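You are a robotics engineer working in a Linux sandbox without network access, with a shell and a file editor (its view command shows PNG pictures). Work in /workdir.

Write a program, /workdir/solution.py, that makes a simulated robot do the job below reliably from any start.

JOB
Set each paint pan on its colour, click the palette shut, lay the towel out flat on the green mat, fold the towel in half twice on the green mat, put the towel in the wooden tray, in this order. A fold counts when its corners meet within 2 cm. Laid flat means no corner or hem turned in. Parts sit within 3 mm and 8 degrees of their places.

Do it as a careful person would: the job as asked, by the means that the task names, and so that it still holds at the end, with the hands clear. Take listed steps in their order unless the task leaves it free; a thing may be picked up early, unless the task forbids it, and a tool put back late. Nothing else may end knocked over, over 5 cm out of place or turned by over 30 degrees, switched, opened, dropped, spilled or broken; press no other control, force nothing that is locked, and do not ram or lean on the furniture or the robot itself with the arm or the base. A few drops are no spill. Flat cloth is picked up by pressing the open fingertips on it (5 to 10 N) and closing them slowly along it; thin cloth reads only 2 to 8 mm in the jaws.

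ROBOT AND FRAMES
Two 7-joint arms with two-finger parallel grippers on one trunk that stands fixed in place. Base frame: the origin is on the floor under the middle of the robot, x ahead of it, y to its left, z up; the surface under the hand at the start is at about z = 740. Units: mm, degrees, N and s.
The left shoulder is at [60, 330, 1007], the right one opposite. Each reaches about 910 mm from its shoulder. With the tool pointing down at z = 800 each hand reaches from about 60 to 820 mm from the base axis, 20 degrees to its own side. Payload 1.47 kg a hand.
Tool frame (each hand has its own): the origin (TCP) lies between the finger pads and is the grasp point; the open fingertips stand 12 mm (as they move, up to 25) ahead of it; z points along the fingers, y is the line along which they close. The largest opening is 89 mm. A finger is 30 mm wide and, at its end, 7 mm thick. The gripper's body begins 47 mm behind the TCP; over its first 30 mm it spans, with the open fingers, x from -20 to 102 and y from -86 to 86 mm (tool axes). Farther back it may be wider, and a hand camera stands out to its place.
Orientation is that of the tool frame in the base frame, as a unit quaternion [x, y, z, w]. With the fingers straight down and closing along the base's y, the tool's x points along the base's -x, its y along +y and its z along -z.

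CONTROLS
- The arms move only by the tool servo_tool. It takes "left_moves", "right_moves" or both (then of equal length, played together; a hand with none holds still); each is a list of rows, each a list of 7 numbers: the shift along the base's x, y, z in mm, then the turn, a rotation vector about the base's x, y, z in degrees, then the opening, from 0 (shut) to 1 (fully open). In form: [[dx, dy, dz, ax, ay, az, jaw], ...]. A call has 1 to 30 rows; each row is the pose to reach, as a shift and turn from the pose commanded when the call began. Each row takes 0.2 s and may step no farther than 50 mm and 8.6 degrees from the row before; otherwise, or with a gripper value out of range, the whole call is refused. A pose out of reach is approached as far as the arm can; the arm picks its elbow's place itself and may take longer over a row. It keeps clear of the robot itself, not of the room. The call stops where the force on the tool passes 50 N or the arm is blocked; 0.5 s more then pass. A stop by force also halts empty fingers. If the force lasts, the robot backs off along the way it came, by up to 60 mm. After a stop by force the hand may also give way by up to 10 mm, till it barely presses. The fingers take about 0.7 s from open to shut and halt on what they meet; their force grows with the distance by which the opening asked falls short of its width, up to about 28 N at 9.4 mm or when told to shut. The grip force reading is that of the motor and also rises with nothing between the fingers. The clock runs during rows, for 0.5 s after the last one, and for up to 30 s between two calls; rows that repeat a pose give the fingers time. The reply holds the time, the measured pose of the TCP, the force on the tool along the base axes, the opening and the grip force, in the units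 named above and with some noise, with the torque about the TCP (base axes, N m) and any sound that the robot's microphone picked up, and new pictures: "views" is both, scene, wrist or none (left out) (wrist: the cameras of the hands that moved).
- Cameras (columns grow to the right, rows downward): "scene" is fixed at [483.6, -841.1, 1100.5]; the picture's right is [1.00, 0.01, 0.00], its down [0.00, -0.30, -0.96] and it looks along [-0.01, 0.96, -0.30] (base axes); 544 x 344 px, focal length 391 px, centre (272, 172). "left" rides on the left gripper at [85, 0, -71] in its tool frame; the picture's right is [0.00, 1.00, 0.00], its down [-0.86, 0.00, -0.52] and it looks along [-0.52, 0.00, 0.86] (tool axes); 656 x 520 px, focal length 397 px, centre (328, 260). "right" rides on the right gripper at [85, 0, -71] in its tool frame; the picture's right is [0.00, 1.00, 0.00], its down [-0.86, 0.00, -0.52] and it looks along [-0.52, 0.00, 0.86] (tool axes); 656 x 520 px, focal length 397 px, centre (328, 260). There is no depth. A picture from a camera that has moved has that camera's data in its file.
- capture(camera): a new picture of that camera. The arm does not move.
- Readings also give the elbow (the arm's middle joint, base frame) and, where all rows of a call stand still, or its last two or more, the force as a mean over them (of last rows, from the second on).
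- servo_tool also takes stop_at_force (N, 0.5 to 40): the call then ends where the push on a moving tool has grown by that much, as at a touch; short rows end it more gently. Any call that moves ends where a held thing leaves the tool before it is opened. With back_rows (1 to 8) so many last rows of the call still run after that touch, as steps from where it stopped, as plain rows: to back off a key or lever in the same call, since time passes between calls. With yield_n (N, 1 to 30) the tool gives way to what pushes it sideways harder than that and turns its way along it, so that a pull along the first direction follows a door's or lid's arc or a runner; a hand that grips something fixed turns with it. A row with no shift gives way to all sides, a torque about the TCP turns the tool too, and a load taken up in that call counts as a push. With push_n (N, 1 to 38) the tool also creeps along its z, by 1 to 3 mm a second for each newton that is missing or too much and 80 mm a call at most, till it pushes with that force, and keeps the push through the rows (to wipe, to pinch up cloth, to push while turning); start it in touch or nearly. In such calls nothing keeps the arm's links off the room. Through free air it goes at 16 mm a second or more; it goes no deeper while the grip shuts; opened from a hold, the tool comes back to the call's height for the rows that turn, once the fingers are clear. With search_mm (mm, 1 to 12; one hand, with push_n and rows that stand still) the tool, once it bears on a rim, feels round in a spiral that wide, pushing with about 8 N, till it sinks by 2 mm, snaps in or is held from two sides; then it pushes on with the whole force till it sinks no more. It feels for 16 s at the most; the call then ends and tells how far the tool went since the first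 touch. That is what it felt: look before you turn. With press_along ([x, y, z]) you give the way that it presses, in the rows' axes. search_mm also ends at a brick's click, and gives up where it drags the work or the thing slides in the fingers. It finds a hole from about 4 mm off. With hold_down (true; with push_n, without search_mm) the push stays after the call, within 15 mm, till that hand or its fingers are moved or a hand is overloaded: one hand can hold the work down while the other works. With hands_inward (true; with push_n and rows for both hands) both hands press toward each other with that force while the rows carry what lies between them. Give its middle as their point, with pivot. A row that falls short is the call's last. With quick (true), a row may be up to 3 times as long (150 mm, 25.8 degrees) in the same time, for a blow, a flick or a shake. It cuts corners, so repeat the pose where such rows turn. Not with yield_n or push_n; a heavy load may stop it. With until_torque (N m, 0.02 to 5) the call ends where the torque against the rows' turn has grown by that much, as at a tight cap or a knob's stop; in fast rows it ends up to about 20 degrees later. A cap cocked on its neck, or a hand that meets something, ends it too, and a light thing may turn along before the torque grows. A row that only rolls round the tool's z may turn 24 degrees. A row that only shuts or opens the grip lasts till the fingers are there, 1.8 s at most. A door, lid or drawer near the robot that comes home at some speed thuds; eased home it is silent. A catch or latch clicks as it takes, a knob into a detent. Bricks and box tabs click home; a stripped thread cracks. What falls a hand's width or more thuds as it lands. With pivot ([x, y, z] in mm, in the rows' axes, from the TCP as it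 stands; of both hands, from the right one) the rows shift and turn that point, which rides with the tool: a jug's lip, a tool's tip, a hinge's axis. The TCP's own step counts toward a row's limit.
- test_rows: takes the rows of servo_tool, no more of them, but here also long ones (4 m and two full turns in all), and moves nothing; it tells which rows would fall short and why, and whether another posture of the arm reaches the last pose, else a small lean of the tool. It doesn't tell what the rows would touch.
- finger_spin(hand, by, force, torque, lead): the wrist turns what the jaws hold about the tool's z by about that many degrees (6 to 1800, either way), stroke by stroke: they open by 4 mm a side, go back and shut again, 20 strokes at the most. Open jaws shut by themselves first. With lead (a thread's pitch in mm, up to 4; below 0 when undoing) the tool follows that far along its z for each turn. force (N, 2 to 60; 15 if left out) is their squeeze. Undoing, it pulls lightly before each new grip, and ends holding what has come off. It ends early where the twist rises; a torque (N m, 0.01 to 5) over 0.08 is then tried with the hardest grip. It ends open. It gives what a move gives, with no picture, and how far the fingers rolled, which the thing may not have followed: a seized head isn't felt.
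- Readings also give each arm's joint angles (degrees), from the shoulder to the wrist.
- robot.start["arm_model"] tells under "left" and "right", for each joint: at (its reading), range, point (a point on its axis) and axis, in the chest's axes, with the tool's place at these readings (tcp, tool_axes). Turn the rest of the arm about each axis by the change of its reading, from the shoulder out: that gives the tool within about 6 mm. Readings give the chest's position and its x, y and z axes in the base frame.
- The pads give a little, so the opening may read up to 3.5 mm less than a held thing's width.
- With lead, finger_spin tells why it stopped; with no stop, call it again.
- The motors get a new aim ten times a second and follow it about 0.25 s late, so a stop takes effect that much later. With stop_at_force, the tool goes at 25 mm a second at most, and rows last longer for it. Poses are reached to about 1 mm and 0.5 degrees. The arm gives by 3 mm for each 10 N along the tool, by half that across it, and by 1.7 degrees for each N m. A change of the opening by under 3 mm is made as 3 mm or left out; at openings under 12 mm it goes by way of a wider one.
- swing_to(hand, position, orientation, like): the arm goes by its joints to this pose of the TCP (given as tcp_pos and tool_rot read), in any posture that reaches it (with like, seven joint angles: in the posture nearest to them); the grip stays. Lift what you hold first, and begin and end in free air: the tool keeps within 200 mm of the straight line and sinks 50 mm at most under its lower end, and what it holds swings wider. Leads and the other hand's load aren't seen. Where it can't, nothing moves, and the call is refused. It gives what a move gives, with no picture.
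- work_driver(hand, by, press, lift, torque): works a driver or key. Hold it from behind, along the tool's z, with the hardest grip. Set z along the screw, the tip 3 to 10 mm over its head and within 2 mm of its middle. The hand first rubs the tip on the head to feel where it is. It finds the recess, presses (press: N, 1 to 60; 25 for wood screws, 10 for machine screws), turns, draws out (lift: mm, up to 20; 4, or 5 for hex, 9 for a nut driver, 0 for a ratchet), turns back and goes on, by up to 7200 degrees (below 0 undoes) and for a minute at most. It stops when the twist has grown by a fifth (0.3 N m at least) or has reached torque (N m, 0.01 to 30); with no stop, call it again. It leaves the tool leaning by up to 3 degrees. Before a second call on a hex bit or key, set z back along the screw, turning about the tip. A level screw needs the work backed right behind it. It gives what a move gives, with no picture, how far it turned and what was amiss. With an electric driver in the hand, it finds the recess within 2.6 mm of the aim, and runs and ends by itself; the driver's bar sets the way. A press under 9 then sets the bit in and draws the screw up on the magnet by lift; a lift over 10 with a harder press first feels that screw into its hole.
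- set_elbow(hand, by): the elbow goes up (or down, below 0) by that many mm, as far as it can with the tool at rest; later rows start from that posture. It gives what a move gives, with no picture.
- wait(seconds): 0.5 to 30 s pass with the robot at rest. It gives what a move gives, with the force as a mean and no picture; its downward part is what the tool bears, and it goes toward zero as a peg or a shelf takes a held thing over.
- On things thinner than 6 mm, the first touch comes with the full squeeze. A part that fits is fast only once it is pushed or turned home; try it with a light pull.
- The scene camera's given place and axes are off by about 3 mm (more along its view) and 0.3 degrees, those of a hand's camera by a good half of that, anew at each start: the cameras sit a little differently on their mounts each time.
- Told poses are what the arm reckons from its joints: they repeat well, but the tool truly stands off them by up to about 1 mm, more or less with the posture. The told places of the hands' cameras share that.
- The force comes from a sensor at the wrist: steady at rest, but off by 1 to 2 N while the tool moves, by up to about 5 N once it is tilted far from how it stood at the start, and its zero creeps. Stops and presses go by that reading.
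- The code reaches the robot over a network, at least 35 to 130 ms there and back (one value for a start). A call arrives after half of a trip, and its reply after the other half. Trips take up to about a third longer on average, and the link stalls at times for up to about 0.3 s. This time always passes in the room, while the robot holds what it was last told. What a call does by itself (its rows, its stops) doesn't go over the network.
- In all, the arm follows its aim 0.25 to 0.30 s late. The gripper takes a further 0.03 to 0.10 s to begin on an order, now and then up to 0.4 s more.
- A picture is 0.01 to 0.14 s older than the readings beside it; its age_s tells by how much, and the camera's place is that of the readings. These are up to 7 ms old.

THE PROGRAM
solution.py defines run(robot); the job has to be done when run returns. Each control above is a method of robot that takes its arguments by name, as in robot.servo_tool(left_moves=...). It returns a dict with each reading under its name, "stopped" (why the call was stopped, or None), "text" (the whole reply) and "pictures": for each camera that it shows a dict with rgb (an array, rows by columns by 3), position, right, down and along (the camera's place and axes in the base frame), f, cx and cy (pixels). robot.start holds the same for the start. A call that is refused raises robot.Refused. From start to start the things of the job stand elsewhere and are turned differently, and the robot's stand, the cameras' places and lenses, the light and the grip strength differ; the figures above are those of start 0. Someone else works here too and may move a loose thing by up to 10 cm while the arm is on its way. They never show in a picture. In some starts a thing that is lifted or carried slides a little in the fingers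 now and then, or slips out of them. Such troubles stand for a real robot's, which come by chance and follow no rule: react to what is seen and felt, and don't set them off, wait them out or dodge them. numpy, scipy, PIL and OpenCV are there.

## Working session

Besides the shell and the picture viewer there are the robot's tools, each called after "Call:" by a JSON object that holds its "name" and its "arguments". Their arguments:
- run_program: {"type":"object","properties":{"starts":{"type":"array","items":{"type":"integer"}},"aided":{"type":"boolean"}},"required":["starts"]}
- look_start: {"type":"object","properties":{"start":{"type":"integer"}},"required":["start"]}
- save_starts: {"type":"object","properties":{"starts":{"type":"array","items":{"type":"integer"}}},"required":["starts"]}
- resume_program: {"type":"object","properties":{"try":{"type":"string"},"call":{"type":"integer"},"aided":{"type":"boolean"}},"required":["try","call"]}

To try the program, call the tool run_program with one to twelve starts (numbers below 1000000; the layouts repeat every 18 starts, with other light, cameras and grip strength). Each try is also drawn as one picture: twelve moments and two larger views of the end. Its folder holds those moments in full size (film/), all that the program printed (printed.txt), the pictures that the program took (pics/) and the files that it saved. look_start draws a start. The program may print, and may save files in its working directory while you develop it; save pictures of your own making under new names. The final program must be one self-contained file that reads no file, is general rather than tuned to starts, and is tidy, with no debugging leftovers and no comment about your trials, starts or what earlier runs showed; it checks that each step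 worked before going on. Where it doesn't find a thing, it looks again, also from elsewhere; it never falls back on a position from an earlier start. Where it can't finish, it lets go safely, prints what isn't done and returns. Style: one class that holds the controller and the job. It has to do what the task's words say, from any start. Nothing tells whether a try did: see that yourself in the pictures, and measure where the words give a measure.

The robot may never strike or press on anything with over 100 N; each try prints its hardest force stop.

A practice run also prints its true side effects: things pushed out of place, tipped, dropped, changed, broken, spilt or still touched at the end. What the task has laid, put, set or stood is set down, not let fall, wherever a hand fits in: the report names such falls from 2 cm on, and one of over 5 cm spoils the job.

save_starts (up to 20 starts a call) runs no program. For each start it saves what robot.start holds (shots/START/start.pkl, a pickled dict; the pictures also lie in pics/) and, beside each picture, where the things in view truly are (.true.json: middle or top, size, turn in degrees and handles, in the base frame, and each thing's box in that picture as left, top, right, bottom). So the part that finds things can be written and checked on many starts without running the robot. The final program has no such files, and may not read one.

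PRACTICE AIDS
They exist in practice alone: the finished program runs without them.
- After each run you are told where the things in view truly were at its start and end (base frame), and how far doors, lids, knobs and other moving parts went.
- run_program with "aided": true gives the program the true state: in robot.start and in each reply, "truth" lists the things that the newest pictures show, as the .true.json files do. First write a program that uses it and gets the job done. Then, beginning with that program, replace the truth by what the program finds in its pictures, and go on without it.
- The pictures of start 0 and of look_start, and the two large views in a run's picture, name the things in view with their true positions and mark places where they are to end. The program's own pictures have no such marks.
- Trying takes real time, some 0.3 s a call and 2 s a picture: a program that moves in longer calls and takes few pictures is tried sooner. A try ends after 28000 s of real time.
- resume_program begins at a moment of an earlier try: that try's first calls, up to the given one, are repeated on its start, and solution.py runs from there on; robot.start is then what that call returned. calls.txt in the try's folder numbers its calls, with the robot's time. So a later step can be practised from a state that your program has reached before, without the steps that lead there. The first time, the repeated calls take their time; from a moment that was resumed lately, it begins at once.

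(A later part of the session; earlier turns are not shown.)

View /workdir/tmp/check102b.png

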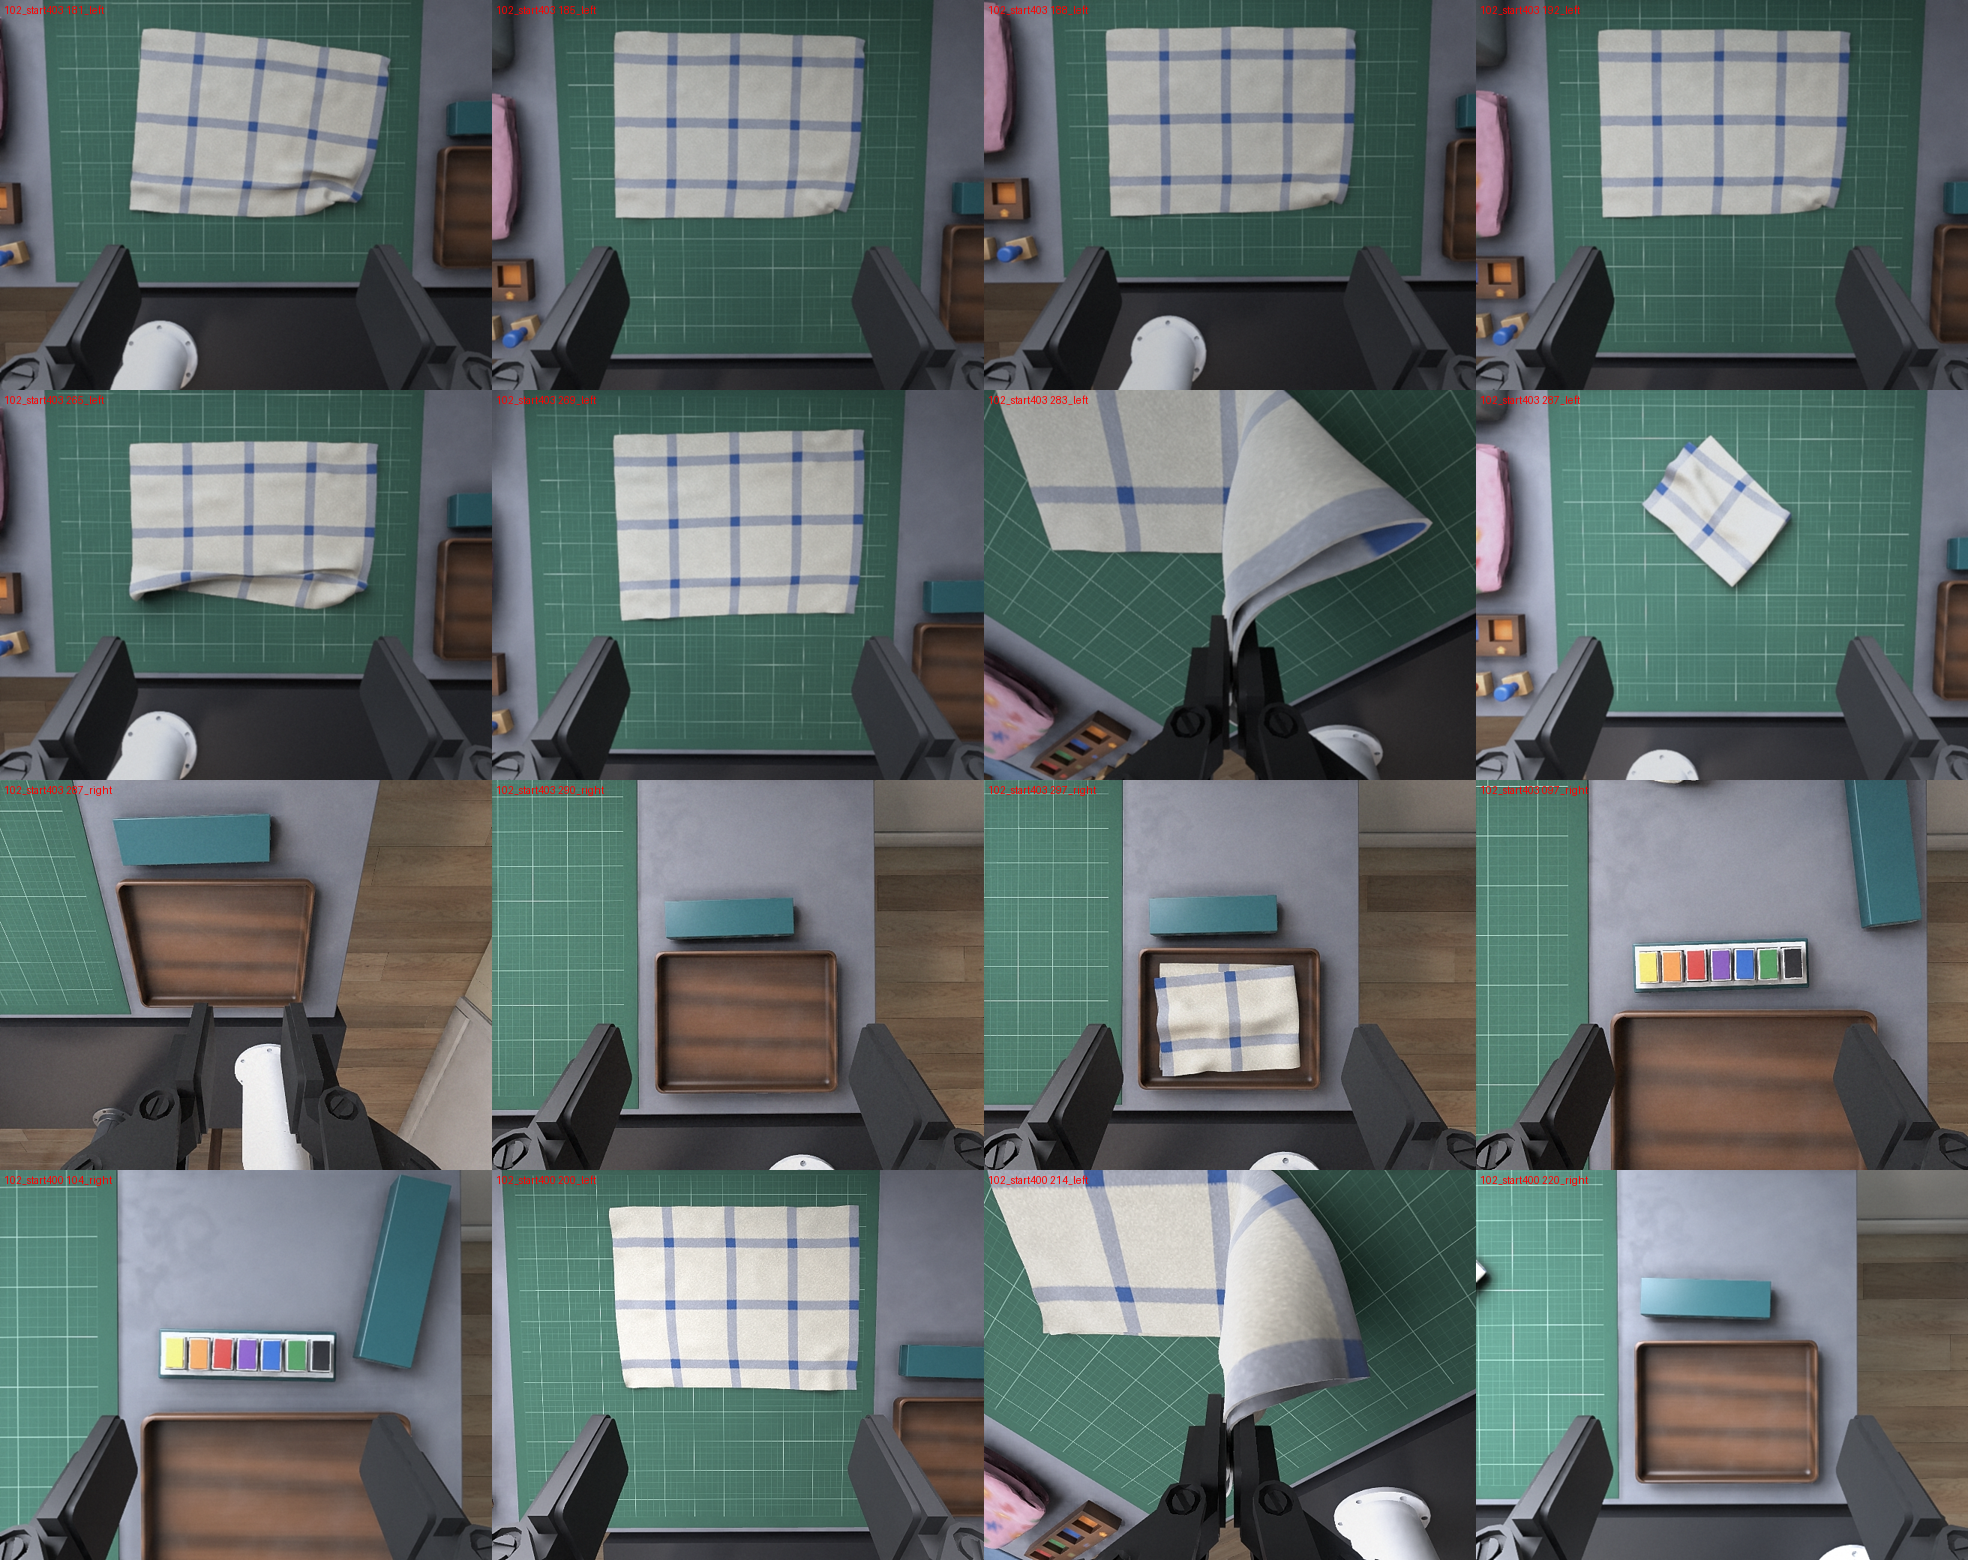

